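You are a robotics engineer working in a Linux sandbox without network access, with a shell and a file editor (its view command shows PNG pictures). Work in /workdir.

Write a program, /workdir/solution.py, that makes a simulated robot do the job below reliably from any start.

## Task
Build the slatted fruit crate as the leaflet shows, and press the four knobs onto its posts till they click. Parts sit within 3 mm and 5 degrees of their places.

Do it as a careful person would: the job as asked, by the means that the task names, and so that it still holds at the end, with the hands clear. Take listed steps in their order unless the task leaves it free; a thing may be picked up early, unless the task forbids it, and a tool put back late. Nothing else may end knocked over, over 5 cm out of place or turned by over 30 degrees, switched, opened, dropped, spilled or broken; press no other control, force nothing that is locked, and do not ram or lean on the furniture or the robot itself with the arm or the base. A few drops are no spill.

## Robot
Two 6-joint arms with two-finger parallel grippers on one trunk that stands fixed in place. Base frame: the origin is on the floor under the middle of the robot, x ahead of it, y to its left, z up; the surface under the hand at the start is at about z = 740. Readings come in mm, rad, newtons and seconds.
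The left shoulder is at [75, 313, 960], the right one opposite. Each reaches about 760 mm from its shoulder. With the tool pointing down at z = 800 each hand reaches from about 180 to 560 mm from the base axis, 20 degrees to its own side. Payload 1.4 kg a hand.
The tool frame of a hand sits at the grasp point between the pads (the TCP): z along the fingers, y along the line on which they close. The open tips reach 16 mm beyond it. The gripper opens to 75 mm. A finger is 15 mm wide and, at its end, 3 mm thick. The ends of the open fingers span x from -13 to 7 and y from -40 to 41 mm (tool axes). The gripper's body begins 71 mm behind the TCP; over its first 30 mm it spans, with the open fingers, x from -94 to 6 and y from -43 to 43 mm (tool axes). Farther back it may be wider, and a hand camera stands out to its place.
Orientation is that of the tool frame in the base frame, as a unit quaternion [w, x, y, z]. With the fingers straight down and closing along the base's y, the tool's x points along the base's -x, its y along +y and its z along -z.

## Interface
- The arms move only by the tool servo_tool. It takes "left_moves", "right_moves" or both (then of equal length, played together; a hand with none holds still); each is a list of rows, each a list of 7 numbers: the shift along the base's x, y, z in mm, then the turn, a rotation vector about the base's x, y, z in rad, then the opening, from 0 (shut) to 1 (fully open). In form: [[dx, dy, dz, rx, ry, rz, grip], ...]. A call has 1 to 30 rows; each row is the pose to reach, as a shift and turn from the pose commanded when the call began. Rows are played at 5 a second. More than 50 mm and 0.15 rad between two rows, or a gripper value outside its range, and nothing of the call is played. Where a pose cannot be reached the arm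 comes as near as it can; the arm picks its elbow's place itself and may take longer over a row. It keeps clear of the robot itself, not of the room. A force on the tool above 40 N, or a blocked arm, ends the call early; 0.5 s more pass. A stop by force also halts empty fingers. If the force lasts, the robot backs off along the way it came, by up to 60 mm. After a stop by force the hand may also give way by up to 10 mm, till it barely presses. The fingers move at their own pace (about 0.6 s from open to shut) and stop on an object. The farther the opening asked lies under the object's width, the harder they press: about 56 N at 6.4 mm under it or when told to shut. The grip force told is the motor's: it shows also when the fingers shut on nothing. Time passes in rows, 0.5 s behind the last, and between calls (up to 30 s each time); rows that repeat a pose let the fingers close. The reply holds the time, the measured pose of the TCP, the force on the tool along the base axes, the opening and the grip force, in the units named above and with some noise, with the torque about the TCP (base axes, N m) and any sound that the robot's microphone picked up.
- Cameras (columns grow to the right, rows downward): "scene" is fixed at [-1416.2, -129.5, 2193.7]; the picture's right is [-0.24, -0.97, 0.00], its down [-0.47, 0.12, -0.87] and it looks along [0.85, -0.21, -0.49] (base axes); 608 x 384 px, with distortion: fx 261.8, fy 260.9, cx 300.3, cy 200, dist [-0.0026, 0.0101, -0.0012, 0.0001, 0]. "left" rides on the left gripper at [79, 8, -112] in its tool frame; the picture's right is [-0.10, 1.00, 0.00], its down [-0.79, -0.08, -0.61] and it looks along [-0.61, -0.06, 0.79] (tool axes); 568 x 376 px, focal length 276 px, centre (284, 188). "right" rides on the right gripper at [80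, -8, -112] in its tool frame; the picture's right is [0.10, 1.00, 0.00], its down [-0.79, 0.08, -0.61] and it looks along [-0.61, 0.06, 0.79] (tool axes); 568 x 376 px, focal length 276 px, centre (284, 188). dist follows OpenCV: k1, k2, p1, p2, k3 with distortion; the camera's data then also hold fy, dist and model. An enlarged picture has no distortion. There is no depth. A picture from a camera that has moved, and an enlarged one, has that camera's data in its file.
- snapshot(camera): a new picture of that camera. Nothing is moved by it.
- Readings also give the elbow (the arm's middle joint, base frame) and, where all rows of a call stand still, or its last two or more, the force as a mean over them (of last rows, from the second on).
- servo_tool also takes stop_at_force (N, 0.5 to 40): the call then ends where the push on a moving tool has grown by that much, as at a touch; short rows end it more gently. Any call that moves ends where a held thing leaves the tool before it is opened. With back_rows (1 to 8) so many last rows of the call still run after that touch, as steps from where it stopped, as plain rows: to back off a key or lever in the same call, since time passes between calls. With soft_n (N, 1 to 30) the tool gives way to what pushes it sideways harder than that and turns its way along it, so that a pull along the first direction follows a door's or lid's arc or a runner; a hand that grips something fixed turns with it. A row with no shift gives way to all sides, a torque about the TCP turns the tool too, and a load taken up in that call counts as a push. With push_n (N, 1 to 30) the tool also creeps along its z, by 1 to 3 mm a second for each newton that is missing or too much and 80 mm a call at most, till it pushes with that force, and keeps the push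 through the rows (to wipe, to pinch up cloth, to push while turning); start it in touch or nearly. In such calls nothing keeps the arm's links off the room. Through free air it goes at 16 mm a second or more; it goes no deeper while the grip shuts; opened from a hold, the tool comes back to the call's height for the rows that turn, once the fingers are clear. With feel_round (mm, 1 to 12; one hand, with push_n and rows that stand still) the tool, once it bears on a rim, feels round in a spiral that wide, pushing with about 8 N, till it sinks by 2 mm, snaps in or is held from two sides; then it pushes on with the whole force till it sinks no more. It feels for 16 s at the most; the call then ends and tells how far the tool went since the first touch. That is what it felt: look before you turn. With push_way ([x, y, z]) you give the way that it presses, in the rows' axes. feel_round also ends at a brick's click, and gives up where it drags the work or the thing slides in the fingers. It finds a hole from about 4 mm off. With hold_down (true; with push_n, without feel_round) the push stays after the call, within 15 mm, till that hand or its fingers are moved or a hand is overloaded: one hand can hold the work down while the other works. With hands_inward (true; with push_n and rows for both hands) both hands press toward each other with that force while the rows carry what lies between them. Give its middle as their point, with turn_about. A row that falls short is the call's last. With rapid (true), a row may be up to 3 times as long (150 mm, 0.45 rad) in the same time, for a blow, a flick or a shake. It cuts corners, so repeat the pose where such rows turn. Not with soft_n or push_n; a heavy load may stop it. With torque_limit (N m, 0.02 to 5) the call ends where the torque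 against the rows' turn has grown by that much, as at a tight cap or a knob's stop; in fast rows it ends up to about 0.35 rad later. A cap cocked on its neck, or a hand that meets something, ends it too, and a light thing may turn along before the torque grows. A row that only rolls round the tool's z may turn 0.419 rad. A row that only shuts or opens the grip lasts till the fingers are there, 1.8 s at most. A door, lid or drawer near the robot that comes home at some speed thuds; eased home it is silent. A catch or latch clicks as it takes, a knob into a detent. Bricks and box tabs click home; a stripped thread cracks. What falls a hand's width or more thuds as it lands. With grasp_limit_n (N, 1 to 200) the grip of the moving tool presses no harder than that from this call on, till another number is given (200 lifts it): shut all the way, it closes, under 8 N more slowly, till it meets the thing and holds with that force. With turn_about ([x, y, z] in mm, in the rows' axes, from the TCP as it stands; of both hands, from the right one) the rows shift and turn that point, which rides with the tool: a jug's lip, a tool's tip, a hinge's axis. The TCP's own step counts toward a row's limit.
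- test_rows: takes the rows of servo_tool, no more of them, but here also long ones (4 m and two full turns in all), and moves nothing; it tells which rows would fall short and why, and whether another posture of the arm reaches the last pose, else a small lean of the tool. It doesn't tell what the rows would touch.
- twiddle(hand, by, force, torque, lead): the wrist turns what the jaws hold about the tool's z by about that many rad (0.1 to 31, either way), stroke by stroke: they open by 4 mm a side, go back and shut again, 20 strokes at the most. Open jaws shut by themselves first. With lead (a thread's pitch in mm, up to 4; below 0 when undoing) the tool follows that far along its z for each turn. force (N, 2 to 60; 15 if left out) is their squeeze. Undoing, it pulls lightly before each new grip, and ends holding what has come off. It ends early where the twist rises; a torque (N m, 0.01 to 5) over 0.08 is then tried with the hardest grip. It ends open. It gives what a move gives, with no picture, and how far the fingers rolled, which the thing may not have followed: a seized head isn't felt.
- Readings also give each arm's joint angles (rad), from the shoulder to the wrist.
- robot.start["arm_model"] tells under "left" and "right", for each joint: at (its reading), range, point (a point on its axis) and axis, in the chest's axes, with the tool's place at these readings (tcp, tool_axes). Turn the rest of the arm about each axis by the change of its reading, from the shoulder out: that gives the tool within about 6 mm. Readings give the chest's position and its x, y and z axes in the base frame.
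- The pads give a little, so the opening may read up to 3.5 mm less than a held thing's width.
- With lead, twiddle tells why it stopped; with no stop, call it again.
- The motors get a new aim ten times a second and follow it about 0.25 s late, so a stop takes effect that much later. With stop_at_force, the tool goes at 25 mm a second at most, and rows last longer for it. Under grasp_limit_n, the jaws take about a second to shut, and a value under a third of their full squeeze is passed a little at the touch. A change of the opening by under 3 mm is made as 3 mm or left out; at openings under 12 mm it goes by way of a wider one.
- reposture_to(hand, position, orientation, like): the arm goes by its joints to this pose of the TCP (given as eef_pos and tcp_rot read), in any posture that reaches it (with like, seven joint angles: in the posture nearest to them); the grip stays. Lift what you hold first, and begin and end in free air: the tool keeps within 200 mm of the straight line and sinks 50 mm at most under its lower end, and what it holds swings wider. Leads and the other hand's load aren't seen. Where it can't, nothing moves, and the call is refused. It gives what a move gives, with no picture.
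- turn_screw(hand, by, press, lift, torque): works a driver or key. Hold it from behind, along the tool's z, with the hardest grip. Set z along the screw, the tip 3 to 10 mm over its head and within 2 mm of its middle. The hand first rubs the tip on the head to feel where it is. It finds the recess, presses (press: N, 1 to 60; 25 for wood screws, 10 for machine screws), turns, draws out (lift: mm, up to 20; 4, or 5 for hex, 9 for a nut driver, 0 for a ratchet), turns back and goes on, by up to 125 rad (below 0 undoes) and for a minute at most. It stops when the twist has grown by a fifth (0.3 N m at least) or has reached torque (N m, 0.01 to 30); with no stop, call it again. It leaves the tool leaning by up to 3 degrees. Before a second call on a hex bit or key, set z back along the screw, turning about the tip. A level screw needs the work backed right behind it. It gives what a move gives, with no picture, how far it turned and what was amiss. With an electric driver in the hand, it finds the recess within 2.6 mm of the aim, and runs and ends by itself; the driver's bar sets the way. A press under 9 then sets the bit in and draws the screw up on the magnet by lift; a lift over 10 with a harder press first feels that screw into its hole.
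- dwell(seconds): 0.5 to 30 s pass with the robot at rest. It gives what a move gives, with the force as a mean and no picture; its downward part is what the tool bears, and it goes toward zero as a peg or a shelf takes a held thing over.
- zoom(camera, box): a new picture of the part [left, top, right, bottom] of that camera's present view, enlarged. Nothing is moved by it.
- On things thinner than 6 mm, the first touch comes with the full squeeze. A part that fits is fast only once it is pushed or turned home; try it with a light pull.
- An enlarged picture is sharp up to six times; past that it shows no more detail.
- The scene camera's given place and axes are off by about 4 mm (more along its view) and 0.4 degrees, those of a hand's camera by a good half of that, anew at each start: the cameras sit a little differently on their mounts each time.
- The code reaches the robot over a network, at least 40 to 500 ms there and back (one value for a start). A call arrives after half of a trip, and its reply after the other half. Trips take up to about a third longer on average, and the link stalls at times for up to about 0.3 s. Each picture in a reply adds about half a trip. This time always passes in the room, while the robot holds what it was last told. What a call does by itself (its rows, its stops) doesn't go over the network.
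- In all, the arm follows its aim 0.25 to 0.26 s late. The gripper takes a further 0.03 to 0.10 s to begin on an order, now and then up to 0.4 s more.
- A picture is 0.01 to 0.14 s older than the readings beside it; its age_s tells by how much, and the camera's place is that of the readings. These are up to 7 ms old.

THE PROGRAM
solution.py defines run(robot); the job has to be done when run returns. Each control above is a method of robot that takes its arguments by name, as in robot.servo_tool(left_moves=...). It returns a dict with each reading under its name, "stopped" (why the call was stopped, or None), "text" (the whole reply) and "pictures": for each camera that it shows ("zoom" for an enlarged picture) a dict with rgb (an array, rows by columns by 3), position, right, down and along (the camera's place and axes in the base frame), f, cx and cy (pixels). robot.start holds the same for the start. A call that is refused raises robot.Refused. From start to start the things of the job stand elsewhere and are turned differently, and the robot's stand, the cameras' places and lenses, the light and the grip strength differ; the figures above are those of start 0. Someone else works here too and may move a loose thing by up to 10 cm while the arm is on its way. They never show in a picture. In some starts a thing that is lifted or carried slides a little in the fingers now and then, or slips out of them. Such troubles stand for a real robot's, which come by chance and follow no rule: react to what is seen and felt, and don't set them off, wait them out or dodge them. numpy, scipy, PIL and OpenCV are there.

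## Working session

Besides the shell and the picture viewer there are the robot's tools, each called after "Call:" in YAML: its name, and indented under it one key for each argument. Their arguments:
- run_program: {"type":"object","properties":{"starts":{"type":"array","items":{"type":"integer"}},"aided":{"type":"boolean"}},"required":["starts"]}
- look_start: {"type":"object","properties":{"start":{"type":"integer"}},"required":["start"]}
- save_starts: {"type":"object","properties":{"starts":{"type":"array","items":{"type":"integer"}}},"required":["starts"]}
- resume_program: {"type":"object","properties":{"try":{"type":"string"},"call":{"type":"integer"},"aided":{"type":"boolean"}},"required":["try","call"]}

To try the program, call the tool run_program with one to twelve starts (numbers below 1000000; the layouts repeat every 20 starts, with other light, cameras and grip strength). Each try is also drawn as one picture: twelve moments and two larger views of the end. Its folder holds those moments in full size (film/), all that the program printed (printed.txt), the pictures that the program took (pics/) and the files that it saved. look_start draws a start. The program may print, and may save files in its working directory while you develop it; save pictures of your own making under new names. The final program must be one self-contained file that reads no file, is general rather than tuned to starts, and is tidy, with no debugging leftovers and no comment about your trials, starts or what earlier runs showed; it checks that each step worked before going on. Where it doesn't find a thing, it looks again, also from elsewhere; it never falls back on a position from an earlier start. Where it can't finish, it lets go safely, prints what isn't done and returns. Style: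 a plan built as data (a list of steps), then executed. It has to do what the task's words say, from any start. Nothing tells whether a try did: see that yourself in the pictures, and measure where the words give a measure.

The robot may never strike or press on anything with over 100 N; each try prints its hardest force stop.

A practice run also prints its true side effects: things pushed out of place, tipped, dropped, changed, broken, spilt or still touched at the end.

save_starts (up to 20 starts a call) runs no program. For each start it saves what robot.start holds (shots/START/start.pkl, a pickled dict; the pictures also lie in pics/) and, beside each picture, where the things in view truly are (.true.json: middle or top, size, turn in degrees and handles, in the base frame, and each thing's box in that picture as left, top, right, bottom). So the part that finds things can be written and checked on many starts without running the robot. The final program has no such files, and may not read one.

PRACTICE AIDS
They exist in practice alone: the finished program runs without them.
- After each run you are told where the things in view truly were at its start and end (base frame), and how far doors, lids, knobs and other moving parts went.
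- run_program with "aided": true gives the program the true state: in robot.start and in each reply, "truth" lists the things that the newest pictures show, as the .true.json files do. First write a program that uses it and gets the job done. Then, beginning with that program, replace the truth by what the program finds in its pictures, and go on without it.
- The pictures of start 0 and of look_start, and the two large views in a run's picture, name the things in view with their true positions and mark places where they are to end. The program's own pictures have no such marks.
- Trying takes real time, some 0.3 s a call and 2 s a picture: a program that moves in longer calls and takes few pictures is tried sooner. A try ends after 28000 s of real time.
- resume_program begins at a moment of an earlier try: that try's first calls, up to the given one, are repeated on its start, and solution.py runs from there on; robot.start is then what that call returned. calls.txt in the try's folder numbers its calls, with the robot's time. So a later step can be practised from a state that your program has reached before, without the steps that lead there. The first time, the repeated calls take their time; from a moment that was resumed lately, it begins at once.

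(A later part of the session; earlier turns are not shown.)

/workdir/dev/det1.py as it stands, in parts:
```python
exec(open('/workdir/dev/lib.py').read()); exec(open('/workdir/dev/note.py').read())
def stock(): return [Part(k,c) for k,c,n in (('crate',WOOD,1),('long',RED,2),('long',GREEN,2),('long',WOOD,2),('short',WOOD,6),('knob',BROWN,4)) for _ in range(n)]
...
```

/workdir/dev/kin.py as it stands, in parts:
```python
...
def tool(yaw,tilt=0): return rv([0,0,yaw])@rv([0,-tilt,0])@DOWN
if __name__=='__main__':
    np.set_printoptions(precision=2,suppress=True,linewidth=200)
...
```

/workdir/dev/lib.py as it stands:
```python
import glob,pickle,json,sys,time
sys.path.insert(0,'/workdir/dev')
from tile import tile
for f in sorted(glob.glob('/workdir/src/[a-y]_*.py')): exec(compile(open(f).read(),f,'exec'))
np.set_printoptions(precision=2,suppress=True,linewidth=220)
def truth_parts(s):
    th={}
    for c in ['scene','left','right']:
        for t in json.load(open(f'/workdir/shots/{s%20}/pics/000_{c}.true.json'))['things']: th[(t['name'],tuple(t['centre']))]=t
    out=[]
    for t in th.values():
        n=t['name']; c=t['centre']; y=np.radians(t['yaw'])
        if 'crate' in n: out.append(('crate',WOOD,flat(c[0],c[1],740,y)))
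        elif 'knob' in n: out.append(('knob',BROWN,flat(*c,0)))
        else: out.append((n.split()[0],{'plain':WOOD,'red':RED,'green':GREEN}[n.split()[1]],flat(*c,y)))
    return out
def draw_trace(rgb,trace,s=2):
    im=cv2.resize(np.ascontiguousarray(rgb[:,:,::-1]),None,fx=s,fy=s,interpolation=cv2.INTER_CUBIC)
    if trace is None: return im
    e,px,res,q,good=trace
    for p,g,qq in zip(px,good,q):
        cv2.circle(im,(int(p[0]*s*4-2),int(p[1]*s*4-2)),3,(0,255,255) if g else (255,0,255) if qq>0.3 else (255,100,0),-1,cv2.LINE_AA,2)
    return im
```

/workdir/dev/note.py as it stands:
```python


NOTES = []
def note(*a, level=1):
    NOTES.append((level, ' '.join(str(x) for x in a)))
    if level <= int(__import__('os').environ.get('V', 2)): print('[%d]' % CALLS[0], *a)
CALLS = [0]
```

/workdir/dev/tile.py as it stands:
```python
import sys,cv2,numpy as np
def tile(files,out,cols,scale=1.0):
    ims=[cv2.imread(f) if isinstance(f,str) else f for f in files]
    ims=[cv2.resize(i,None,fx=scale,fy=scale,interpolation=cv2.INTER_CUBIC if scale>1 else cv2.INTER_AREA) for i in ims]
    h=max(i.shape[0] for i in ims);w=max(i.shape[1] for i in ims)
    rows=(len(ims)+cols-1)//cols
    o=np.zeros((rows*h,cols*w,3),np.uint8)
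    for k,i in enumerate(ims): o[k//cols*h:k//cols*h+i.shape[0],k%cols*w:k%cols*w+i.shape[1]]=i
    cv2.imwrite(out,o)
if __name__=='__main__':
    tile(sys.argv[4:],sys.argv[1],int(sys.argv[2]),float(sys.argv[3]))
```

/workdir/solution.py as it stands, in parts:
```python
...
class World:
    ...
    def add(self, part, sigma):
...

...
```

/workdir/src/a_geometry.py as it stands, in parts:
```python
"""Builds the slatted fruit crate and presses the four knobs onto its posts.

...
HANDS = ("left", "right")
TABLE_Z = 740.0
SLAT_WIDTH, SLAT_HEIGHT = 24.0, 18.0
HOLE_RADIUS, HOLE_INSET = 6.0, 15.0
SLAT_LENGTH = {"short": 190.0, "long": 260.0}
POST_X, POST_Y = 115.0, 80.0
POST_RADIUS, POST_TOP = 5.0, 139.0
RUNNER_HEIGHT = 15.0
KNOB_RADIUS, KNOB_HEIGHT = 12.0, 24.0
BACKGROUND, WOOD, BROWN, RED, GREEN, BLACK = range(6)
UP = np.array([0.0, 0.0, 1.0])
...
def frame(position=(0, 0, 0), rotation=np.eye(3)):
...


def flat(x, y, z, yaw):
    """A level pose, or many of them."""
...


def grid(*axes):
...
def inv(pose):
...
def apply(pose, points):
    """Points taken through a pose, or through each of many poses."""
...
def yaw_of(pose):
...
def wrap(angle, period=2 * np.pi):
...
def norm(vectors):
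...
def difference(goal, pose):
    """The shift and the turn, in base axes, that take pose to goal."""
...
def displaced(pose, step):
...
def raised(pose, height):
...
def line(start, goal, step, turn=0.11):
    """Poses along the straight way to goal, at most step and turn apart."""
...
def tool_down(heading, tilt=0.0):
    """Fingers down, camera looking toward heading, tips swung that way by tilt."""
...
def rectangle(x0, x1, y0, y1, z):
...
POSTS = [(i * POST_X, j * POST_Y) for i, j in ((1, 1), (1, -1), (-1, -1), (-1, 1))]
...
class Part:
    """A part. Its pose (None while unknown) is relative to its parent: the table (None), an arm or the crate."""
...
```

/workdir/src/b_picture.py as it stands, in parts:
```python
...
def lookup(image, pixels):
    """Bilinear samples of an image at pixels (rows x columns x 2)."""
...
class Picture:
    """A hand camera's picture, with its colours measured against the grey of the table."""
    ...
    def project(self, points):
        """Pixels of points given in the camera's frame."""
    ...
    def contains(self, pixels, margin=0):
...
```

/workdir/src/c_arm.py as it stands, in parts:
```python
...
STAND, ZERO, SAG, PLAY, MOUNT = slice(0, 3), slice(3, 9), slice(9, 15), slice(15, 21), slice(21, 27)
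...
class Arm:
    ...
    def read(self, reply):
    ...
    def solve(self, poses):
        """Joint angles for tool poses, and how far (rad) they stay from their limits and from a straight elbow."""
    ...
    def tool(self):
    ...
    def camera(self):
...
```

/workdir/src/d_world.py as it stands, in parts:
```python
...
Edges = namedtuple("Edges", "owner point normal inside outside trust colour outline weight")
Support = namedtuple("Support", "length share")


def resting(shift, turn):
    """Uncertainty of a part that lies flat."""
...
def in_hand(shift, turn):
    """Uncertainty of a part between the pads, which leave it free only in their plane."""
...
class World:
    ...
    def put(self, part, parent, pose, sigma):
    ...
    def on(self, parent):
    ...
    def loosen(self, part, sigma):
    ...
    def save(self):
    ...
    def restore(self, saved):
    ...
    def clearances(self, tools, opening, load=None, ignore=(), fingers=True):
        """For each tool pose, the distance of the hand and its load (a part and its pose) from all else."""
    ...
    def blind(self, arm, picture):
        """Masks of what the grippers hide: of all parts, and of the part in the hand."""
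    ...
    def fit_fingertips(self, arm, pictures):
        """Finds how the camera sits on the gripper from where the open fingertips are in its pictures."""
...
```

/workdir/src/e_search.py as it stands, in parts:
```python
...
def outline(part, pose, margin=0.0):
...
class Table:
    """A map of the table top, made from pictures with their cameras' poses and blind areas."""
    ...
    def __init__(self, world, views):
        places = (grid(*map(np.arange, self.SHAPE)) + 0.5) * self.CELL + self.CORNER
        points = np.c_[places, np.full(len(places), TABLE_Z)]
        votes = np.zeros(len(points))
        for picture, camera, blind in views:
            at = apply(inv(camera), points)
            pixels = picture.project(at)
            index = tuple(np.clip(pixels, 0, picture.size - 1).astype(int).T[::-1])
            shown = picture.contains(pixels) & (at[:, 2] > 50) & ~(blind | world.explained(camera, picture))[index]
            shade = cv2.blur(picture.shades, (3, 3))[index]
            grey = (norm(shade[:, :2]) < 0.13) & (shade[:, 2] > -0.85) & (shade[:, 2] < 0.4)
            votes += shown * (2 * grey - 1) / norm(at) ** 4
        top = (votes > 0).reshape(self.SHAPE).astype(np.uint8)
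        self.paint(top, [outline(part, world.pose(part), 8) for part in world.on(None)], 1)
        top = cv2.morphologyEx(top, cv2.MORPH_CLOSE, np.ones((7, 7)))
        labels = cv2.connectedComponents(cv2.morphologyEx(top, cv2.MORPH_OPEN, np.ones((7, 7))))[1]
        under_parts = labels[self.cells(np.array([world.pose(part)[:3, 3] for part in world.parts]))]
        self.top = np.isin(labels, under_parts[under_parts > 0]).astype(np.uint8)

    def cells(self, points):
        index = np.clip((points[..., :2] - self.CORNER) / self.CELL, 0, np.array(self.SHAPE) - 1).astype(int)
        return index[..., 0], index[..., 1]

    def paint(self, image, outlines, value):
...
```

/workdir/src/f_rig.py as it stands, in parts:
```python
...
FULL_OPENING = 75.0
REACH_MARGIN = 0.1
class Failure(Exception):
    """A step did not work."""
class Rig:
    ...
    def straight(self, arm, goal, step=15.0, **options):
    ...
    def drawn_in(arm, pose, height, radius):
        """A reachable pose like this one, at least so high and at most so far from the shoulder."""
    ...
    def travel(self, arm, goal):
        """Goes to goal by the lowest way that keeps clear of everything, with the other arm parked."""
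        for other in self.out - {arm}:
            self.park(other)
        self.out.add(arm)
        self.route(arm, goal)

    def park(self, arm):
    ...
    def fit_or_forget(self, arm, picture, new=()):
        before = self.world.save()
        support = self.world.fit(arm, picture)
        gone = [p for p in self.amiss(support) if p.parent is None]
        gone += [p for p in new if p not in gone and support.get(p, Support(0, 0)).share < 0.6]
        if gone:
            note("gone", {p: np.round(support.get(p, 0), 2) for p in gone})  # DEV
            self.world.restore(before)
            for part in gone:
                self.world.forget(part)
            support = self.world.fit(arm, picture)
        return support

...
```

View /workdir/dev/t.png

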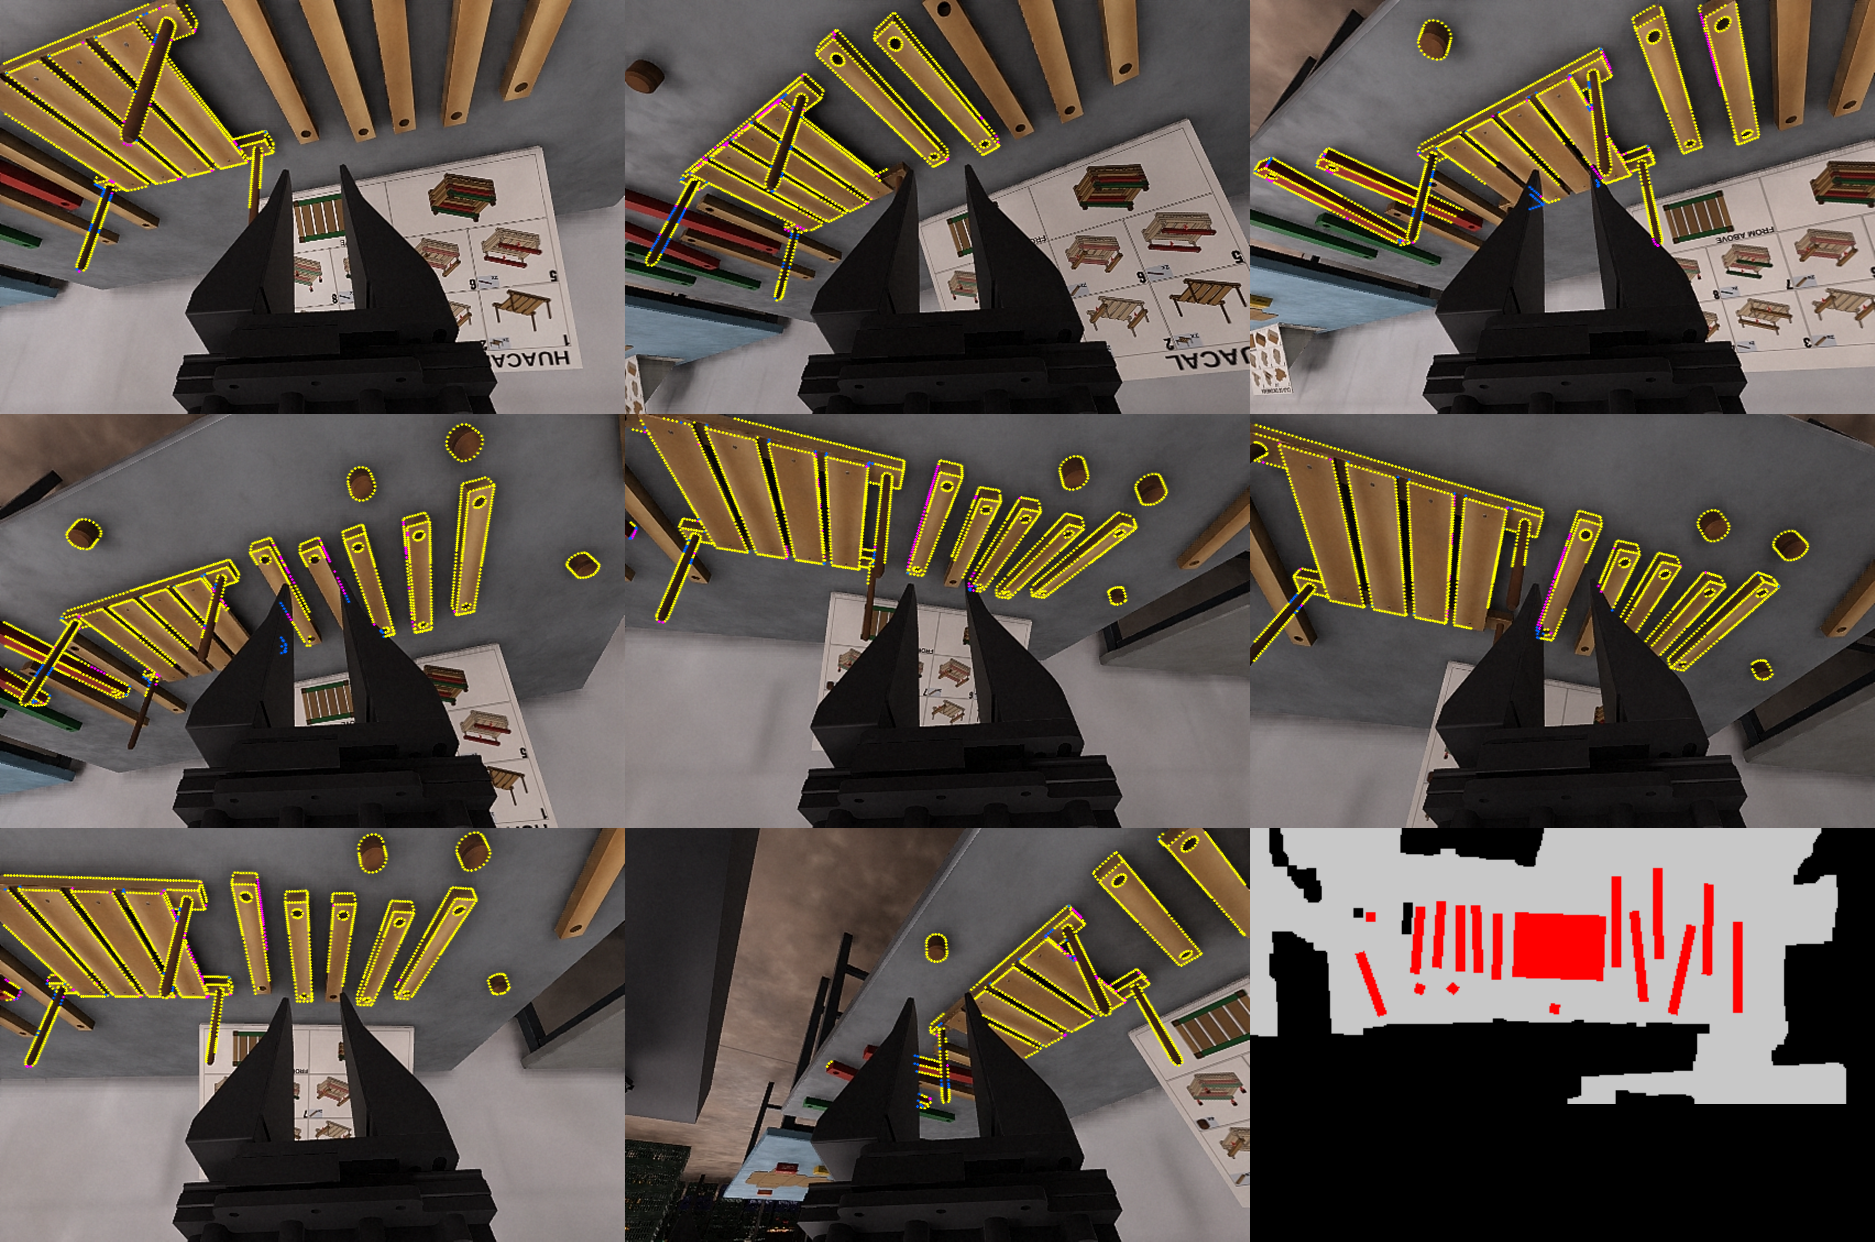

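```bash
cd /workdir && python3 - <<'E'
p='src/e_search.py'; s=open(p).read()
a=s.index("        labels = cv2.connectedComponents(cv2.morphologyEx(top, cv2.MORPH_OPEN"); b=s.index("    def cells(self")
s=s[:a]+'''        rows, columns = self.cells(np.array([world.pose(part)[:3, 3] for part in world.parts]))
        along = self.extent(top[:, columns.min():columns.max() + 1].mean(1), rows)
        across = self.extent(top[along.start:rows.max() + 1].mean(0), columns)
        self.top = np.zeros_like(top)
        self.top[along, across] = cv2.morphologyEx(top, cv2.MORPH_OPEN, np.ones((7, 7)))[along, across]

    @staticmethod
    def extent(profile, inside):
        """The stretch around the given cells over which most of the ground is table."""
        edges = np.r_[-1, np.flatnonzero(profile < 0.45), len(profile)]
        return slice(edges[edges < inside.min()].max() + 1, edges[edges > inside.max()].min())

'''+s[b:]
open(p,'w').write(s)
p='src/f_rig.py'; s=open(p).read()
s=s.replace("support.get(p, Support(0, 0)).share < 0.6]","support.get(p, UNSEEN).share < (0.75 if p.kind == \"knob\" else 0.6)]")
s=s.replace('''        for other in self.out - {arm}:
            self.park(other)
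        self.out.add(arm)
''','''        for other in self.out - {arm}:
            self.park(other)
        self.out.add(arm)
''')
open(p,'w').write(s)
p='src/d_world.py'; s=open(p).read()
s=s.replace('''Support = namedtuple("Support", "length share")
''','''Support = namedtuple("Support", "length share")
UNSEEN = Support(0, 0)
''')
open(p,'w').write(s)
E
cat > src/g_planner.py <<'E'


# ---------------------------------------------------------------- choosing grasps and places

WORK_OPENING = 38
PLAN_MARGIN = REACH_MARGIN + 0.04
Seat = namedtuple("Seat", "kind colour pose")
Hold = namedtuple("Hold", "cost pose")
Grasp = namedtuple("Grasp", "arm part pose hold")


def hold_at(along, underside, tilt, cost=0.0):
    """The tool's pose on a part, with the pads about `along` from its middle and the tips just above its underside."""
    height = underside + 3.5 + 16 * np.cos(tilt) + 7 * np.sin(tilt)
    return Hold(cost + 0.8 * tilt ** 2, frame((along, 0, height), tool_down(0, tilt)))


def slat_holds(kind, choices):
    near_hole = HOLE_INSET - SLAT_LENGTH[kind] / 2
    return [hold_at(near_hole + gap, -SLAT_HEIGHT / 2, tilt, abs(gap - 45) / 400) for gap, tilt in choices]


def round_holds(underside):
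    return [hold_at(np.cos(tilt) - 7 * np.sin(tilt), underside, tilt) for tilt in (0, 0.15, 0.3, 0.45, 0.6)]


# Holds that keep the near hole in view and let the gripper pass between the posts, and holds for mere carrying.
FITTING_HOLDS = {kind: slat_holds(kind, [(42, 0), (45, 0.15), (50, 0.3), (60, 0.45), (30, 0.1), (56, 0.15), (68, 0.6)])
                 for kind in SLAT_LENGTH}
CARRYING_HOLDS = {kind: slat_holds(kind, grid(np.arange(15, length - 60, 15), [-0.2, 0, 0.2, 0.4, 0.6]))
                  for kind, length in SLAT_LENGTH.items()}
FITTING_HOLDS["knob"] = CARRYING_HOLDS["knob"] = round_holds(-KNOB_HEIGHT / 2)


def alike_poses(arm, kind, poses, count=9):
    """The same placings turned so that they look no different: end for end, or, for a knob, toward the arm."""
    if kind != "knob":
        return np.array([poses, poses @ flat(0, 0, 0, np.pi)])
    x, y, _ = np.moveaxis(poses[..., :3, 3] - arm.shoulder, -1, 0)
    turns = 0.4 * np.array([0, 1, -1, 2, -2, 3, -3, 4, -4])[:count]
    return np.array([poses @ flat(0, 0, 0, np.arctan2(y, x) - yaw_of(poses) + turn) for turn in turns])


def margin_over(arm, tools, heights):
    return np.min([arm.solve(raised(tools, height))[1] for height in heights], axis=0)


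def entry_height(seat):
    """How far above its seat a part's underside is level with the posts' tips."""
    return POST_TOP - seat.pose[2, 3] + (KNOB_HEIGHT if seat.kind == "knob" else SLAT_HEIGHT) / 2


def spine(part):
    return grid(np.linspace(-1, 1, 9) * (part.size[0] - part.size[1]) / 2, [0], [0])


def elbow_room(part):
    """How far from the crate a part's middle line must lie for the gripper to pass the walls built by its turn."""
    return 34 if part.colour == WOOD else 52


class Planner:
    """Decides which arm takes which part and how, and where parts and crate are to go."""

    def __init__(self, world, table):
        self.world, self.table, self.arms = world, table, world.arms
        self.crate = world.stock[0]

    def loose(self, seat=None):
        return [p for p in self.world.on(None) if p is not self.crate and (seat is None or seat[:2] == (p.kind, p.colour))]

    def is_clear(self, tool, load=None):
        way = [raised(tool, height) for height in (0, 10, 20, 35, 55, 80, 105, 130)]
        return self.world.clearances(way, WORK_OPENING, load, ignore=load[:1] if load else ()).min() > 2.5

    def reachable_grasps(self, part, arm, holds):
        poses = alike_poses(arm, part.kind, part.pose)
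        margins = margin_over(arm, poses[:, None] @ np.array([hold.pose for hold in holds]), (0, 35))
        costs = 0.01 * np.arange(len(poses))[:, None] + [hold.cost for hold in holds] + np.maximum(0, 0.2 - margins)
        return [(costs[i, k], Grasp(arm, part, poses[i], holds[k])) for i, k in np.argwhere(margins > REACH_MARGIN)]

    def clear_grasps(self, options):
        return (grasp for _, grasp in sorted(options, key=lambda option: option[0])
                if self.is_clear(grasp.pose @ grasp.hold.pose))

    def can_take(self, arm, part):
        return bool(self.reachable_grasps(part, arm, CARRYING_HOLDS[part.kind]))

    def way_in(self, arm, seat, hold_pose, crate_pose=None, margin=REACH_MARGIN):
        """The seat, turned so that the arm can bring a part down onto it with this hold, or None."""
        crate_pose = self.crate.pose if crate_pose is None else crate_pose
        poses = alike_poses(arm, seat.kind, crate_pose @ seat.pose)
        margins = margin_over(arm, poses @ hold_pose, (0, entry_height(seat) + 12))
        best = np.argmax(np.minimum(margins, 0.2) - 0.001 * np.arange(len(poses)))
        return inv(crate_pose) @ poses[best] if margins[best] > margin else None

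    def uses(self, seat, crate_pose=None):
        """The arms and holds that can fill a seat."""
        return [(arm, hold) for arm in self.arms for hold in FITTING_HOLDS[seat.kind]
                if self.way_in(arm, seat, hold.pose, crate_pose) is not None]

    def fitting_grasp(self, seat):
        """The best grasp that takes a loose part straight to its seat, or None. Parts near the crate go first."""
        options, uses = [], self.uses(seat)
        for part in self.loose(seat):
            if part.pose[2, 2] > 0.9:
                extra = norm(part.pose[:3, 3] - self.crate.pose[:3, 3]) / 1000
                extra += 0.3 * all(self.can_take(arm, part) for arm in self.arms) * (len({a for a, _ in uses}) > 1)
                options += [(cost + extra, grasp) for arm, hold in uses
                            for cost, grasp in self.reachable_grasps(part, arm, [hold])]
        return next(self.clear_grasps(options), None)

    def spots(self, part, uses, zone=()):
        """Free poses on the table for a part, and how hard it is to take it from each for one of the uses."""
        turns = [0] if part.kind == "knob" else np.arange(12) * np.pi / 12
        x, y, yaw = grid(np.arange(200, 680, 10), np.arange(-760, 760, 10), turns).T
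        poses = flat(x, y, TABLE_Z + part.size[2] / 2, yaw)
        taken = [outline(p, p.pose, 19) for p in self.loose() if p is not part] + list(zone)
        taken.append(outline(self.crate, self.crate.pose, 12 if len(zone) else elbow_room(part) - 8))
        room = self.table.room(apply(poses, spine(part)), taken).min(1)
        poses, room = poses[room > 14], room[room > 14]
        effort = np.full(len(poses), np.inf)
        for arm, hold in uses:
            margins = margin_over(arm, alike_poses(arm, part.kind, poses, 1) @ hold.pose, (0, 35)).max(0)
            effort = np.minimum(effort, np.where(margins > PLAN_MARGIN, hold.cost, np.inf))
        return poses, effort + np.maximum(0, 30 - room) / 60

    def free_spot(self, arm, part, hold_pose, start, poses, costs):
        """The cheapest of the poses that the arm can set the part down at, or None."""
        turned = alike_poses(arm, part.kind, poses, 3)
        costs = costs + norm(turned[..., :3, 3] - start[:3, 3]) / 600 + np.abs(wrap(yaw_of(turned) - yaw_of(start))) / 6
        costs[margin_over(arm, turned @ hold_pose, (0, 35)) < PLAN_MARGIN] = np.inf
        for index in np.argsort(costs, axis=None)[:120:3]:
            spot = turned.reshape(-1, 4, 4)[index]
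            if np.isfinite(costs.flat[index]) and self.is_clear(raised(spot @ hold_pose, 2), (part, inv(hold_pose))) is not None:
                if self.world.clearances([raised(spot @ hold_pose, h) for h in (0, 25, 50, 80, 110)],
                                         WORK_OPENING, ignore=[part]).min() > 2.5:
                    return spot
        return None

    def shift(self, part, uses, zone=()):
        """A grasp and a spot outside the zone that bring a part to hand for one of the uses, or None."""
        poses, effort = self.spots(part, uses, zone)
        options = [o for arm in self.arms for o in self.reachable_grasps(part, arm, CARRYING_HOLDS[part.kind])]
        grasps = list(itertools.islice(self.clear_grasps(options), 8))
        for costs in [effort] + [np.minimum(effort, 3)] * bool(len(zone)):
            for grasp in grasps:
                spot = self.free_spot(grasp.arm, part, grasp.hold.pose, grasp.pose, poses, costs)
                if spot is not None:
                    return grasp, spot
        return None

    # -- the crate's working place

    def building_effort(self, poses, seats, margins):
        """For each pose of the crate, how awkward it is to fill the seats there (inf if some are out of reach)."""
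        total, efforts = np.zeros(len(poses)), {}
        for seat in seats:
            if (*seat.pose[:2, 3],) not in efforts:
                entry = poses @ raised(seat.pose, entry_height(seat) + 12)
                efforts[(*seat.pose[:2, 3],)] = np.array([np.min([
                    np.where(arm.solve(alike_poses(arm, seat.kind, entry, 1) @ hold.pose)[1].max(0) > margins,
                             hold.cost, np.inf) for hold in FITTING_HOLDS[seat.kind][:5]], axis=0) for arm in self.arms])
        for _, alike in itertools.groupby(sorted(seats, key=lambda s: s[:2]), key=lambda s: s[:2]):
            alike = list(alike)
            effort = np.array([efforts[(*seat.pose[:2, 3],)] for seat in alike])
            total += effort.min(1).sum(0)
            for index, arm in enumerate(self.arms):
                out_of_reach = sum(not self.can_take(arm, part) for part in self.loose(alike[0]))
                total += 3 * np.maximum(0, np.isinf(effort[:, 1 - index]).sum(0) - len(alike) + out_of_reach)
        return total

    def crate_place(self, seats):
        """Where the crate is to stand, the zone it needs, and the first move that clears its way (or None)."""
        now = np.array([*self.crate.pose[:2, 3], yaw_of(self.crate.pose)])
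        places = grid(np.arange(280, 660, 12), np.arange(-320, 321, 20), now[2] + np.radians(np.arange(-90, 91, 10)))
        feet = apply(flat(*places[:, :2].T, TABLE_Z, places[:, 2]), [(x, y, 0) for x, y in POSTS])
        places = np.vstack([now, places[self.table.room(feet).min(1) > 18]])
        moves = np.arange(len(places)) > 0
        costs = self.building_effort(flat(*places[:, :2].T, TABLE_Z, places[:, 2]), seats,
                                     np.where(moves, PLAN_MARGIN, REACH_MARGIN + 0.01))
        costs += 1.2 * moves + norm((places - now) * (1, 1, 120)) / 500
        places, moves, costs = (values[np.isfinite(costs)] for values in (places, moves, costs))
        ways = now + np.linspace(0, 1, 13)[:, None, None] * (places - now)
        ways = flat(ways[..., 0], ways[..., 1], TABLE_Z, ways[..., 2])
        parts, into = self.loose(), np.linalg.inv(ways)
        in_way = np.zeros((len(parts), len(places)), bool)
        for row, part in zip(in_way, parts):
            local = apply(into, apply(part.pose, spine(part)))[..., :2]
            gaps = norm(np.maximum(np.abs(local) - self.crate.size[:2] / 2, 0)).min(2)
            row[:] = (gaps[-1] < elbow_room(part) - 6 * ~moves) | (moves & (gaps[1:].min(0) < 21))
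        for index in np.argsort(costs + in_way.sum(0))[:240:4]:
            way, blockers = ways[:, index], list(itertools.compress(parts, in_way[:, index]))
            shifts = self.clearing(way, blockers, seats)
            if shifts is not None and (not moves[index] or self.drag(way[-1])):
                note("crate place", places[index].round(2), "cost %.2f" % costs[index], blockers)  # DEV
                return way[-1] if moves[index] else None, shifts
        raise Failure("there is no room to work on the crate")

    def clearing(self, way, blockers, seats):
        """The grasps and spots that take the blockers out of the crate's way, or None if there is no room."""
        saved, shifts = self.world.save(), []
        for part in sorted(blockers, key=lambda p: -p.size[0]):
            zone = [outline(self.crate, pose, 16) for pose in way]
            zone.append(outline(self.crate, way[-1], elbow_room(part) - 6))
            seat = next(s for s in seats if s[:2] == (part.kind, part.colour))
            shifts.append(self.shift(part, self.uses(seat, way[-1]), zone))
            if shifts[-1] is None:
                break
            part.pose = shifts[-1][1]
        self.world.restore(saved)
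        return None if None in shifts else shifts

    def drag(self, goal):
        """The arm, its hold on a post and the crate's poses for the longest pull toward goal, or None."""
        way = np.array([self.crate.pose] + line(self.crate.pose, goal, 7, 0.04))
        tops = [p.pose[2, 3] + SLAT_HEIGHT / 2 for p in self.world.on(self.crate) if p.kind != "knob"]
        bare = [post for post in POSTS if not any(
            p.kind == "knob" and norm(p.pose[:2, 3] - post) < 20 for p in self.world.on(self.crate))]
        options = []
        for arm, post, hold in itertools.product(self.arms, bare, round_holds(max(tops + [90]))):
            holds = flat(*post, 0, np.arange(24) * np.pi / 12) @ hold.pose
            margins = margin_over(arm, way[:, None] @ holds, (0, 60))
            counts = np.cumprod(margins > REACH_MARGIN, axis=0).sum(0)
            options += [(-count + hold.cost - min(0.3, margins[:count, k].min()), arm, holds[k], way[:count])
                        for k, count in enumerate(counts) if count > min(4, len(way) - 1)]
        return next((option[1:] for option in sorted(options, key=lambda option: option[0])
                     if self.is_clear(way[0] @ option[2])), None)
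E
python3 - <<'E'
p='/workdir/src/g_planner.py'; s=open(p).read()
s=s.replace('''    def is_clear(self, tool, load=None):
        way = [raised(tool, height) for height in (0, 10, 20, 35, 55, 80, 105, 130)]
        return self.world.clearances(way, WORK_OPENING, load, ignore=load[:1] if load else ()).min() > 2.5
''','''    def is_clear(self, tool, ignore=()):
        """Whether the open gripper can come straight down to this pose."""
        way = [raised(tool, height) for height in (0, 10, 20, 35, 55, 80, 105, 130)]
        return self.world.clearances(way, WORK_OPENING, ignore=ignore).min() > 2.5
''')
s=s.replace('''            if np.isfinite(costs.flat[index]) and self.is_clear(raised(spot @ hold_pose, 2), (part, inv(hold_pose))) is not None:
                if self.world.clearances([raised(spot @ hold_pose, h) for h in (0, 25, 50, 80, 110)],
                                         WORK_OPENING, ignore=[part]).min() > 2.5:
                    return spot
''','''            if np.isfinite(costs.flat[index]) and self.is_clear(raised(spot @ hold_pose, 2), [part]):
                return spot
''')
open(p,'w').write(s)
E
cat > src/h_builder.py <<'E'


# ---------------------------------------------------------------- the job

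# Where the left arm's tool goes to look over the table (x, y, z, heading, tilt); the right arm mirrors it.
VIEWS = [(330, 150, 950, -0.5, 0.05), (300, 330, 960, 0.0, 0.0), (330, 480, 950, 0.4, 0.05), (220, 220, 950, -0.3, -0.1),
         (460, 170, 940, 1.2, 0.1), (460, 500, 940, -1.2, 0.1), (420, 160, 940, -1.2, 0.15), (430, 330, 950, 0.1, 0.2),
         (400, 440, 940, 1.3, 0.1), (260, 420, 950, 1.0, 0.0), (400, 60, 950, -0.2, 0.3), (280, 60, 940, -1.4, 0.0)]
ATTEMPTS = 6


class Builder(Rig):
    """Carries out the steps of the plan."""

    def __init__(self, robot, plan):
        self.crate = Part("crate", WOOD)
        self.open_seats = [seat for step in plan for seat in step.seats]
        parts = [Part(seat.kind, seat.colour) for seat in self.open_seats]
        super().__init__(robot, [self.crate] + sorted(parts, key=lambda p: (-p.size[0], -p.colour)))
        self.planner = None

    # -- looking around

    def view(self, arm, view):
        x, y, z, heading, tilt = view
        self.travel(arm, frame((x, arm.side * y, z), tool_down(arm.side * heading, tilt)))
        picture = self.look(arm)
        return picture, arm.camera(), self.world.blind(arm, picture)[0]

    def survey(self, step):
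        """Finds the parts, the table's edges and how the cameras sit."""
        views = []
        for arm in self.arms[::-1]:
            views += [self.view(arm, view) for view in VIEWS[:6]]
            if not self.world.fit_fingertips(arm, [view[0] for view in views[-6:]]):
                raise Failure(f"the {arm.hand} camera does not show the fingertips")
            note("mount", arm.errors[MOUNT][:3], np.degrees(arm.errors[ZERO]))  # DEV
        self.find_missing()
        self.planner = Planner(self.world, Table(self.world, views))

    def find_missing(self):
        """Looks from one place after another, the most promising first, until every part is found."""
        def missing():
            return [part for part in self.world.stock if part.pose is None]

        def distance(choice):
            arm, (x, y, _, heading, _) = choice
            centre = x + 90 * np.cos(heading), arm.side * (y + 90 * np.sin(heading))
            hints = [part.last_pose[:2, 3] for part in missing() if part.last_pose is not None]
            return min([norm(hint - centre) for hint in hints], default=0) + 150 * (arm not in self.out)

        choices = list(itertools.product(self.arms, VIEWS[::-1]))
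        while missing():
            if not choices:
                raise Failure("not found: " + ", ".join(map(repr, missing())))
            self.view(*choices.pop(int(np.argmin([distance(choice) for choice in choices]))))

    # -- taking and setting down

    def close_on(self, arm, part, hold, width, rise):
        """Brings the fingers down around a part under the camera's eye and shuts them."""
        planned = part.pose @ hold

        def goal(height):
            if part.pose is None or norm(difference(part.pose @ hold, planned)[:3]) > 15:
                raise Failure(f"the {part} is no longer where it was")
            return raised(part.pose @ hold, height)

        arm.grip = WORK_OPENING / FULL_OPENING
        self.travel(arm, self.drawn_in(arm, goal(rise + 45), 0, np.inf))
        self.look(arm)
        for _ in range(4):
            self.travel(arm, goal(rise))
            self.look(arm)
            miss = difference(goal(rise), arm.tool())
            if norm(miss[:3]) < 3 and norm(miss[3:]) < 0.03:
                break
        if self.world.clearances(line(arm.tool(), goal(0), 8), WORK_OPENING).min() < 1:
            raise Failure(f"something lies too near the {part}")
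        if self.straight(arm, goal(0), 7)["stopped"]:
            raise Failure(f"the fingers met something at the {part}")
        self.look(arm)
        miss = difference(goal(0), arm.tool())
        note("at", part, miss[:3].round(1), np.degrees(miss[3:]).round(1), level=2)  # DEV
        if norm(miss[:3]) > 2.5:
            self.straight(arm, goal(0), 5)
        self.set_opening(arm, 0)
        if not width - 4 <= arm.opening <= width + 2:
            raise Failure(f"the fingers did not get the {part}")

    def take(self, grasp):
        arm, part, pose, hold = grasp
        note("take", arm.hand, part, pose[:3, 3].round(0), "hold", hold.pose[:3, 3].round(0), round(np.arcsin(hold.pose[0, 2]), 2))  # DEV
        part.pose = pose
        self.close_on(arm, part, hold.pose, part.size[1], part.size[2] + 6)
        offset = difference(inv(arm.tool()) @ part.pose, inv(hold.pose)) * (1, 0, 1, 0, 1, 0)
        self.world.put(part, arm, displaced(inv(hold.pose), offset), np.array([1.0, 0.3, 1.0, 0.008, 0.015, 0.008]))
        arm.load = part
        self.straight(arm, raised(arm.tool(), 32), 10)
        self.look(arm)

    def let_go(self, arm, parent, pose, sigma, height):
        """Opens the fingers, notes where the load now is, and raises the hand to look at it."""
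        part, arm.load = arm.load, None
        self.set_opening(arm, WORK_OPENING - 2)
        self.world.put(part, parent, pose, sigma)
        self.rise(arm, height)
        self.look(arm)

    def rise(self, arm, height):
        """Straight up, as near to that height as the arm reaches."""
        way = line(arm.tool(), raised(arm.tool(), max(0, height - arm.tool()[2, 3])), 14)
        self.follow(arm, way[:1] + list(itertools.takewhile(lambda pose: arm.solve(pose)[1] > 0.03, way[1:])))

    def set_down(self, arm, spot):
        part = arm.load
        note("set down", part, spot[:3, 3].round(0), np.degrees(yaw_of(spot)).round(0))  # DEV
        self.travel(arm, raised(spot, 32) @ inv(part.pose))
        self.look(arm)
        way = [raised(spot, height) @ inv(part.pose) for height in (4, 12, 22)]
        if self.world.clearances(way, WORK_OPENING, (part, part.pose)).min() < 1:
            raise Failure(f"the place for the {part} is no longer free")
        self.straight(arm, raised(spot, 0.5) @ inv(part.pose), 7)
        pose = self.world.pose(part)
        self.let_go(arm, None, flat(*pose[:2, 3], spot[2, 3], yaw_of(pose)),
                    resting(2.0, 1e-3 if part.kind == "knob" else 0.015), TABLE_Z + 75)

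    def move(self, grasp, spot):
        self.take(grasp)
        self.set_down(grasp.arm, spot)

    # -- the crate's place

    def arrange(self, step=None):
        """Draws the crate to where the arms reach all its sides, after clearing its way."""
        for _ in range(20):
            self.find_missing()
            goal, shifts = self.planner.crate_place(self.open_seats)
            if shifts:
                self.move(*shifts[0])
            elif goal is None:
                return
            else:
                self.pull(*self.planner.drag(goal))
        raise Failure("the crate could not be brought within reach")

    def pull(self, arm, hold, way):
        crate = self.crate
        note("pull", arm.hand, hold[:3, 3].round(0), "to", way[-1][:2, 3].round(0), np.degrees(yaw_of(way[-1])).round(0))  # DEV
        rise = POST_TOP + 28 - hold[2, 3]
        self.close_on(arm, crate, hold, 2 * POST_RADIUS, rise)
        hold = raised(inv(crate.pose) @ arm.tool(), 1)
        self.follow(arm, [pose @ hold for pose in way[1:]])
        self.set_opening(arm, WORK_OPENING)
        pose = arm.tool() @ inv(hold)
        self.world.put(crate, None, flat(*pose[:2, 3], TABLE_Z, yaw_of(pose)), resting(4.0, 0.04))
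        self.rise(arm, arm.tool()[2, 3] + rise + 15)
        self.look(arm)

    # -- building

    def build(self, step):
        """Fills a step's seats, the one that is hardest to reach first."""
        while seats := [seat for seat in step.seats if any(seat is other for other in self.open_seats)]:
            self.find_missing()
            seat = min(seats, key=lambda s: len(self.planner.uses(s)))
            if not self.planner.uses(seat):
                self.arrange()
            grasp = self.planner.fitting_grasp(seat) or self.bring_to_hand(seat)
            self.take(grasp)
            pose = self.planner.way_in(grasp.arm, seat, inv(grasp.part.pose), margin=REACH_MARGIN / 2)
            if pose is None:
                raise Failure(f"the {grasp.part} cannot be brought to its place as it is held")
            (self.press if seat.kind == "knob" else self.thread)(grasp.arm, seat._replace(pose=pose))
            self.open_seats = [other for other in self.open_seats if other is not seat]

    def bring_to_hand(self, seat):
        """Moves a part that cannot go straight to its seat to where it can, and gives the grasp for that."""
        for _ in range(3):
            shifts = (self.planner.shift(part, self.planner.uses(seat)) for part in self.planner.loose(seat))
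            shift = next(filter(None, shifts), None)
            if shift is None:
                self.arrange()
            else:
                self.move(*shift)
            if grasp := self.planner.fitting_grasp(seat):
                return grasp
        raise Failure("no part for this step can be brought within reach")

    def tool_for(self, arm, seat, height):
        """The tool's pose that holds the load's underside so far above the posts' tips, over its seat."""
        if self.crate.pose is None or norm(self.crate.pose[:3, 3] - self.crate_seen[:3, 3]) > 15:
            raise Failure("the crate is no longer where it was")
        return self.crate.pose @ raised(seat.pose, entry_height(seat) + height) @ inv(arm.load.pose)

    def hole_offsets(self, arm, seat):
        """Where the lower mouths of the load's holes are, seen from the tips of their posts."""
        part = arm.load
        mouths = (part.holes if part.kind in SLAT_LENGTH else np.zeros((1, 3))) - UP * part.size[2] / 2
        tips = apply(raised(seat.pose, entry_height(seat)), mouths)
        return apply(inv(self.crate.pose) @ self.world.pose(part), mouths) - tips

    def line_up(self, arm, seat):
        """Brings the load's holes just over the posts' tips."""
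        for _ in range(8):
            self.straight(arm, self.tool_for(arm, seat, 4), 4)
            self.look(arm)
            self.tool_for(arm, seat, 4)
            offsets = self.hole_offsets(arm, seat)
            note("line up", offsets.ravel().round(1), level=2)  # DEV
            if norm(offsets[:, :2]).max() < 1.0 and np.ptp(offsets[:, 2]) < 4:
                return
        if norm(offsets[:, :2]).max() > 2.0:
            raise Failure(f"the {arm.load} could not be lined up with the posts")

    def enter(self, arm, seat, depth):
        """Sets the load on the posts' tips and sees that it has gone over them."""
        self.crate_seen = self.crate.pose
        self.travel(arm, self.tool_for(arm, seat, 12))
        self.look(arm)
        for _ in range(4):
            self.line_up(arm, seat)
            stopped = self.straight(arm, self.tool_for(arm, seat, -depth), 3)["stopped"]
            self.world.loosen(arm.load, in_hand(2.0, 0.06))
            self.world.loosen(self.crate, resting(1.0, 0.005))
            self.look(arm)
            self.tool_for(arm, seat, 0)
            offsets = self.hole_offsets(arm, seat)
            note("entered", offsets.ravel().round(1), arm.force, stopped)  # DEV
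            if not stopped and offsets[:, 2].max() < -depth / 2 and norm(offsets[:, :2]).max() < 2.5:
                return
            self.straight(arm, raised(arm.tool(), depth + 8), 4)
            self.world.loosen(arm.load, in_hand(1.0, 0.03))
            self.look(arm)
        raise Failure(f"the {arm.load} would not go onto the posts")

    def thread(self, arm, seat):
        """Slides the slat in the hand down its two posts."""
        part, depth = arm.load, 12
        self.enter(arm, seat, depth)
        heights = np.arange(-depth, 2 - entry_height(seat), -2.0)
        clear = self.world.clearances([self.tool_for(arm, seat, h) for h in heights], WORK_OPENING - 2) > 2.5
        lowest = heights[max(0, np.cumprod(clear).sum() - 1)]
        for height in np.linspace(-depth, lowest, 2 + int(-lowest // 60))[1:]:
            if self.straight(arm, self.tool_for(arm, seat, height), 6)["stopped"]:
                break
            self.world.loosen(self.crate, resting(1.0, 0.005))
        note("release", round(entry_height(seat) + lowest), "above the seat", arm.force, level=2)  # DEV
        self.let_go(arm, self.crate, seat.pose, np.array([0.7, 0.7, 6.0, 0.02, 0.02, 0.005]), TABLE_Z + POST_TOP + 40)
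        self.check_seated(part, seat)

    def check_seated(self, part, seat):
        miss, support = difference(part.pose, seat.pose), self.support.get(part, UNSEEN)
        note("seated", part, miss[:3].round(1), np.degrees(miss[3:]).round(1), np.round(support, 2))  # DEV
        self.world.put(part, self.crate, displaced(seat.pose, miss * (1, 1, 0, 0, 0, 1)),
                       resting(0.5, 1e-3 if part.kind == "knob" else 0.004))

    def press(self, arm, seat):
        """Presses the knob in the hand onto its post until it clicks."""
        part = arm.load
        self.enter(arm, seat, 6)
        for k in range(8):  # DEV
            reply = self.straight(arm, raised(arm.tool(), -2.5), 1.3)  # DEV
            self.look(arm)  # DEV
            note("press", self.hole_offsets(arm, seat).round(1), arm.force, reply["stopped"], reply["text"][:0])  # DEV
            if "click" in reply["text"] or reply["stopped"]: note(reply["text"]); break  # DEV
        self.let_go(arm, self.crate, seat.pose, np.array([0.7, 0.7, 4.0, 0.02, 0.02, 1e-3]), TABLE_Z + POST_TOP + 50)
        self.check_seated(part, seat)

    # -- when something has gone wrong

    def free_hands(self):
        """Sets down what a hand still holds, and raises the hands."""
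        for arm in list(self.out):
            if arm.load:
                part = arm.load
                self.rise(arm, TABLE_Z + POST_TOP + 35 if arm.tool()[2, 3] > TABLE_Z + 60 else TABLE_Z + 55)
                self.look(arm)
                poses, effort = self.planner.spots(part, [(arm, hold) for hold in FITTING_HOLDS[part.kind]])
                spot = self.planner.free_spot(arm, part, inv(part.pose), self.world.pose(part), poses, np.minimum(effort, 3))
                if spot is None:
                    raise Failure(f"there is no room to set the {part} down")
                self.set_down(arm, spot)
            else:
                self.set_opening(arm, max(arm.opening + 6, WORK_OPENING - 2) if arm.opening < 60 else FULL_OPENING)
                self.rise(arm, TABLE_Z + POST_TOP + 40)

    def withdraw(self, step=None):
        for arm in list(self.out):
            self.park(arm)

    def carry_out(self, step):
        """Runs a step, starting it over from what the cameras show whenever it goes wrong."""
        for attempt in range(ATTEMPTS):
            try:
                if attempt:
                    self.free_hands()
                step.action(self, step)
                return True
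            except Failure as failure:
                print(f"{step.name}: {failure}")
        return False


Step = namedtuple("Step", "name action seats", defaults=[()])


def layer(number, kind, colour):
    height = RUNNER_HEIGHT + (number + 0.5) * SLAT_HEIGHT
    places = [(i * POST_X, 0, height, np.pi / 2) if kind == "short" else (0, i * POST_Y, height, 0) for i in (1, -1)]
    return [Seat(kind, colour, flat(*place)) for place in places]


KNOB_SEATS = [Seat("knob", BROWN, flat(x, y, RUNNER_HEIGHT + 6 * SLAT_HEIGHT + KNOB_HEIGHT / 2, 0)) for x, y in POSTS]
PLAN = [
    Step("find the parts", Builder.survey),
    Step("bring the floor within reach", Builder.arrange),
    Step("first two short slats", Builder.build, layer(0, "short", WOOD)),
    Step("two long plain slats", Builder.build, layer(1, "long", WOOD)),
    Step("second two short slats", Builder.build, layer(2, "short", WOOD)),
    Step("two long red slats", Builder.build, layer(3, "long", RED)),
    Step("last two short slats", Builder.build, layer(4, "short", WOOD)),
    Step("two long green slats", Builder.build, layer(5, "long", GREEN)),
    Step("four knobs", Builder.build, KNOB_SEATS),
    Step("take the hands away", Builder.withdraw),
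]
E
cat > src/z_run.py <<'E'


def run(robot):
    builder = Builder(robot, PLAN)
    for number, step in enumerate(PLAN):
        if not builder.carry_out(step):
            print("Not done: " + "; ".join(later.name for later in PLAN[number:]))
            return
    print("The crate is built.")
E
cat > dev/dry.py <<'E'
"""kinematic dry run of the planning on the saved layouts; look() is a no-op and the arms are perfect"""
exec(open('/workdir/dev/lib.py').read()); exec(open('/workdir/dev/note.py').read())
from scipy.spatial.transform import Rotation as Rot
EDGE=json.load(open('/workdir/dev/edges.json'))
class Dry(Builder):
    def follow(self,arm,poses,**o):
        q,m=arm.solve(np.array(poses)); self.rows+=len(poses); CALLS[0]+=1
        if m.min()<0.0: note('   UNREACHABLE row',m.min().round(2),poses[m.argmin()][:3,3].round(0),sys._getframe(1).f_code.co_name,level=0)
        arm.read_pose=poses[-1]; arm.angles=q[-1]; arm.opening=arm.opening if arm.grip==0 else round(arm.grip*75); return {'stopped':None,'text':'click'}
    def set_opening(self,arm,o):
        arm.grip=o/75; arm.opening=o if o else self.w
    def close_on(self,arm,part,hold,width,rise): self.w=round(width); super().close_on(arm,part,hold,width,rise)
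    def look(self,arm): self.support={}; self.looks+=1
    def move(self,*a): self.moves+=1; super().move(*a); self.snap()
    def pull(self,*a): self.pulls+=1; super().pull(*a); self.snap()
    def snap(self):
        if len(self.open_seats)==16: self.last=draw(self)
    def survey(self,step): pass
def draw(b):
    tb=b.planner.table; im=cv2.cvtColor(tb.top*200+40,cv2.COLOR_GRAY2BGR)
    for p in b.world.on(None): tb.paint(im,[outline(p,p.pose)],{WOOD:(60,140,200),BROWN:(20,50,110),RED:(0,0,255),GREEN:(0,160,0)}[p.colour])
    return im[::-1,::-1][30:-15,20:-15].copy()
def layout(s):
    T=truth_parts(s); rng=np.random.default_rng(s); front,left,right=EDGE[str(s%20)]
    while sum(t[0]=='knob' for t in T)<4:
        q=flat(rng.uniform(front+40,620),rng.uniform(-100,left-60),752,0)
        def gap(t):
            p=Part(*t[:2]); return norm(np.maximum(np.abs(apply(inv(t[2]),q[:3,3]))[:2]-p.size[:2]/2,0))
        if min(map(gap,T))>38 and norm(q[:2,3]-(60,300))<620: T.append(('knob',BROWN,q))
    return T,(front,left,right)
def dry(s):
    class RB: start=pickle.load(open(f'/workdir/shots/{s%20}/start.pkl','rb'))
    b=Dry(RB(),PLAN); b.rows=b.looks=b.moves=b.pulls=0; W=b.world; T,(front,left,right)=layout(s); CALLS[0]=0
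    for k,c,pose in T:
        p=next(p for p in W.stock if p.pose is None and (p.kind,p.colour)==(k,c)); W.put(p,None,pose,resting(1,.01))
    if any(p.pose is None for p in W.stock): print(s,'incomplete truth'); return
    tb=Table.__new__(Table); tb.top=np.zeros(Table.SHAPE,np.uint8); tb.paint(tb.top,[np.array(rectangle(front,front+650,right,left,0))],1)
    b.planner=Planner(W,tb); first=b.last=draw(b); t=time.time(); ok=True
    for step in PLAN:
        if step.name.startswith('first'): m0=b.moves
        if not b.carry_out(step): ok=False; break
    print(s,'OK' if ok else 'FAILED','moves',b.moves,'pulls',b.pulls,'crate',b.crate.pose[:2,3].round(0),np.degrees(wrap(yaw_of(b.crate.pose),np.pi)).round(0),'looks',b.looks,'calls',CALLS[0],'rows',b.rows,'%.0fs'%(time.time()-t),flush=True)
    cv2.putText(first,str(s),(5,20),0,.6,(0,255,255)); return np.vstack([first,b.last])
if __name__=='__main__':
    from multiprocessing import Pool
    ims=[i for i in Pool(2).map(dry,[int(a) for a in sys.argv[1:]] or range(20),1) if i is not None]
    tile(ims,'/workdir/dev/t.png',4)
E
cat > dev/edges.py <<'E'
exec(open('/workdir/dev/lib.py').read())
E={}
for s in range(20):
    d=pickle.load(open(f'shots/{s}/start.pkl','rb')); T=truth_parts(s); fr=[]
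    for h in HANDS:
        p=Picture(d['pictures'][h]); y0=d[h+'_eef_pos'][1]; xs=np.arange(500,100,-2.)
        for y in np.clip(y0+np.arange(-100,101,20),-450,400):
            u=p.project(apply(inv(p.read_pose),np.c_[xs,0*xs+y,0*xs+740])); ok=p.contains(u)&(u[:,1]<150); sh=lookup(p.shades,u[None])[0]
            g=ok&(norm(sh[:,:2])<0.1)&(sh[:,2]>-.5); i=np.flatnonzero(np.convolve(g,np.ones(8),'same')>=7)
            if len(i) and i[-1]+8<len(xs) and ok[i[-1]+8]: fr.append(xs[i[-1]+3])
    lo=min(outline(Part(k,c),q)[:,0].min() for k,c,q in T); ys=np.concatenate([outline(Part(k,c),q)[:,1] for k,c,q in T])
    f=min(np.median(fr),lo-15) if fr else lo-40
    mid=(ys.max()+ys.min())/2
    print(s,np.round(np.percentile(fr,[25,50,75])) if fr else None,round(lo),ys.min().round(),ys.max().round()); E[s]=[float(f),float(max(ys.max()+20,mid+620)),float(min(ys.min()-20,mid-620))]
json.dump(E,open('dev/edges.json','w'))
E
python3 dev/edges.py
```

```text
0 [252. 252. 252.] 290 -482.0 663.0
1 [290. 294. 302.] 348 -629.0 502.0
2 [264. 264. 267.] 267 -660.0 467.0
3 [258. 290. 306.] 178 -712.0 417.0
4 [294. 294. 308.] 330 -527.0 590.0
5 [286. 297. 308.] 344 -678.0 494.0
6 [292. 292. 294.] 331 -539.0 605.0
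7 [252. 254. 254.] 317 -629.0 384.0
8 [258. 262. 268.] 302 -494.0 696.0
9 [300. 306. 314.] 363 -630.0 424.0
10 [288. 302. 318.] 358 -679.0 551.0
11 [242. 255. 266.] 276 -594.0 512.0
12 [306. 309. 312.] 339 -469.0 480.0
13 [302. 302. 304.] 326 -745.0 345.0
14 [300. 304. 308.] 335 -701.0 446.0
15 [238. 238. 248.] 292 -726.0 453.0
16 [258. 262. 268.] 279 -718.0 356.0
17 [292. 296. 300.] 326 -509.0 667.0
18 [260. 260. 260.] 268 -729.0 413.0
19 [304. 304. 304.] 321 -688.0 521.0
```

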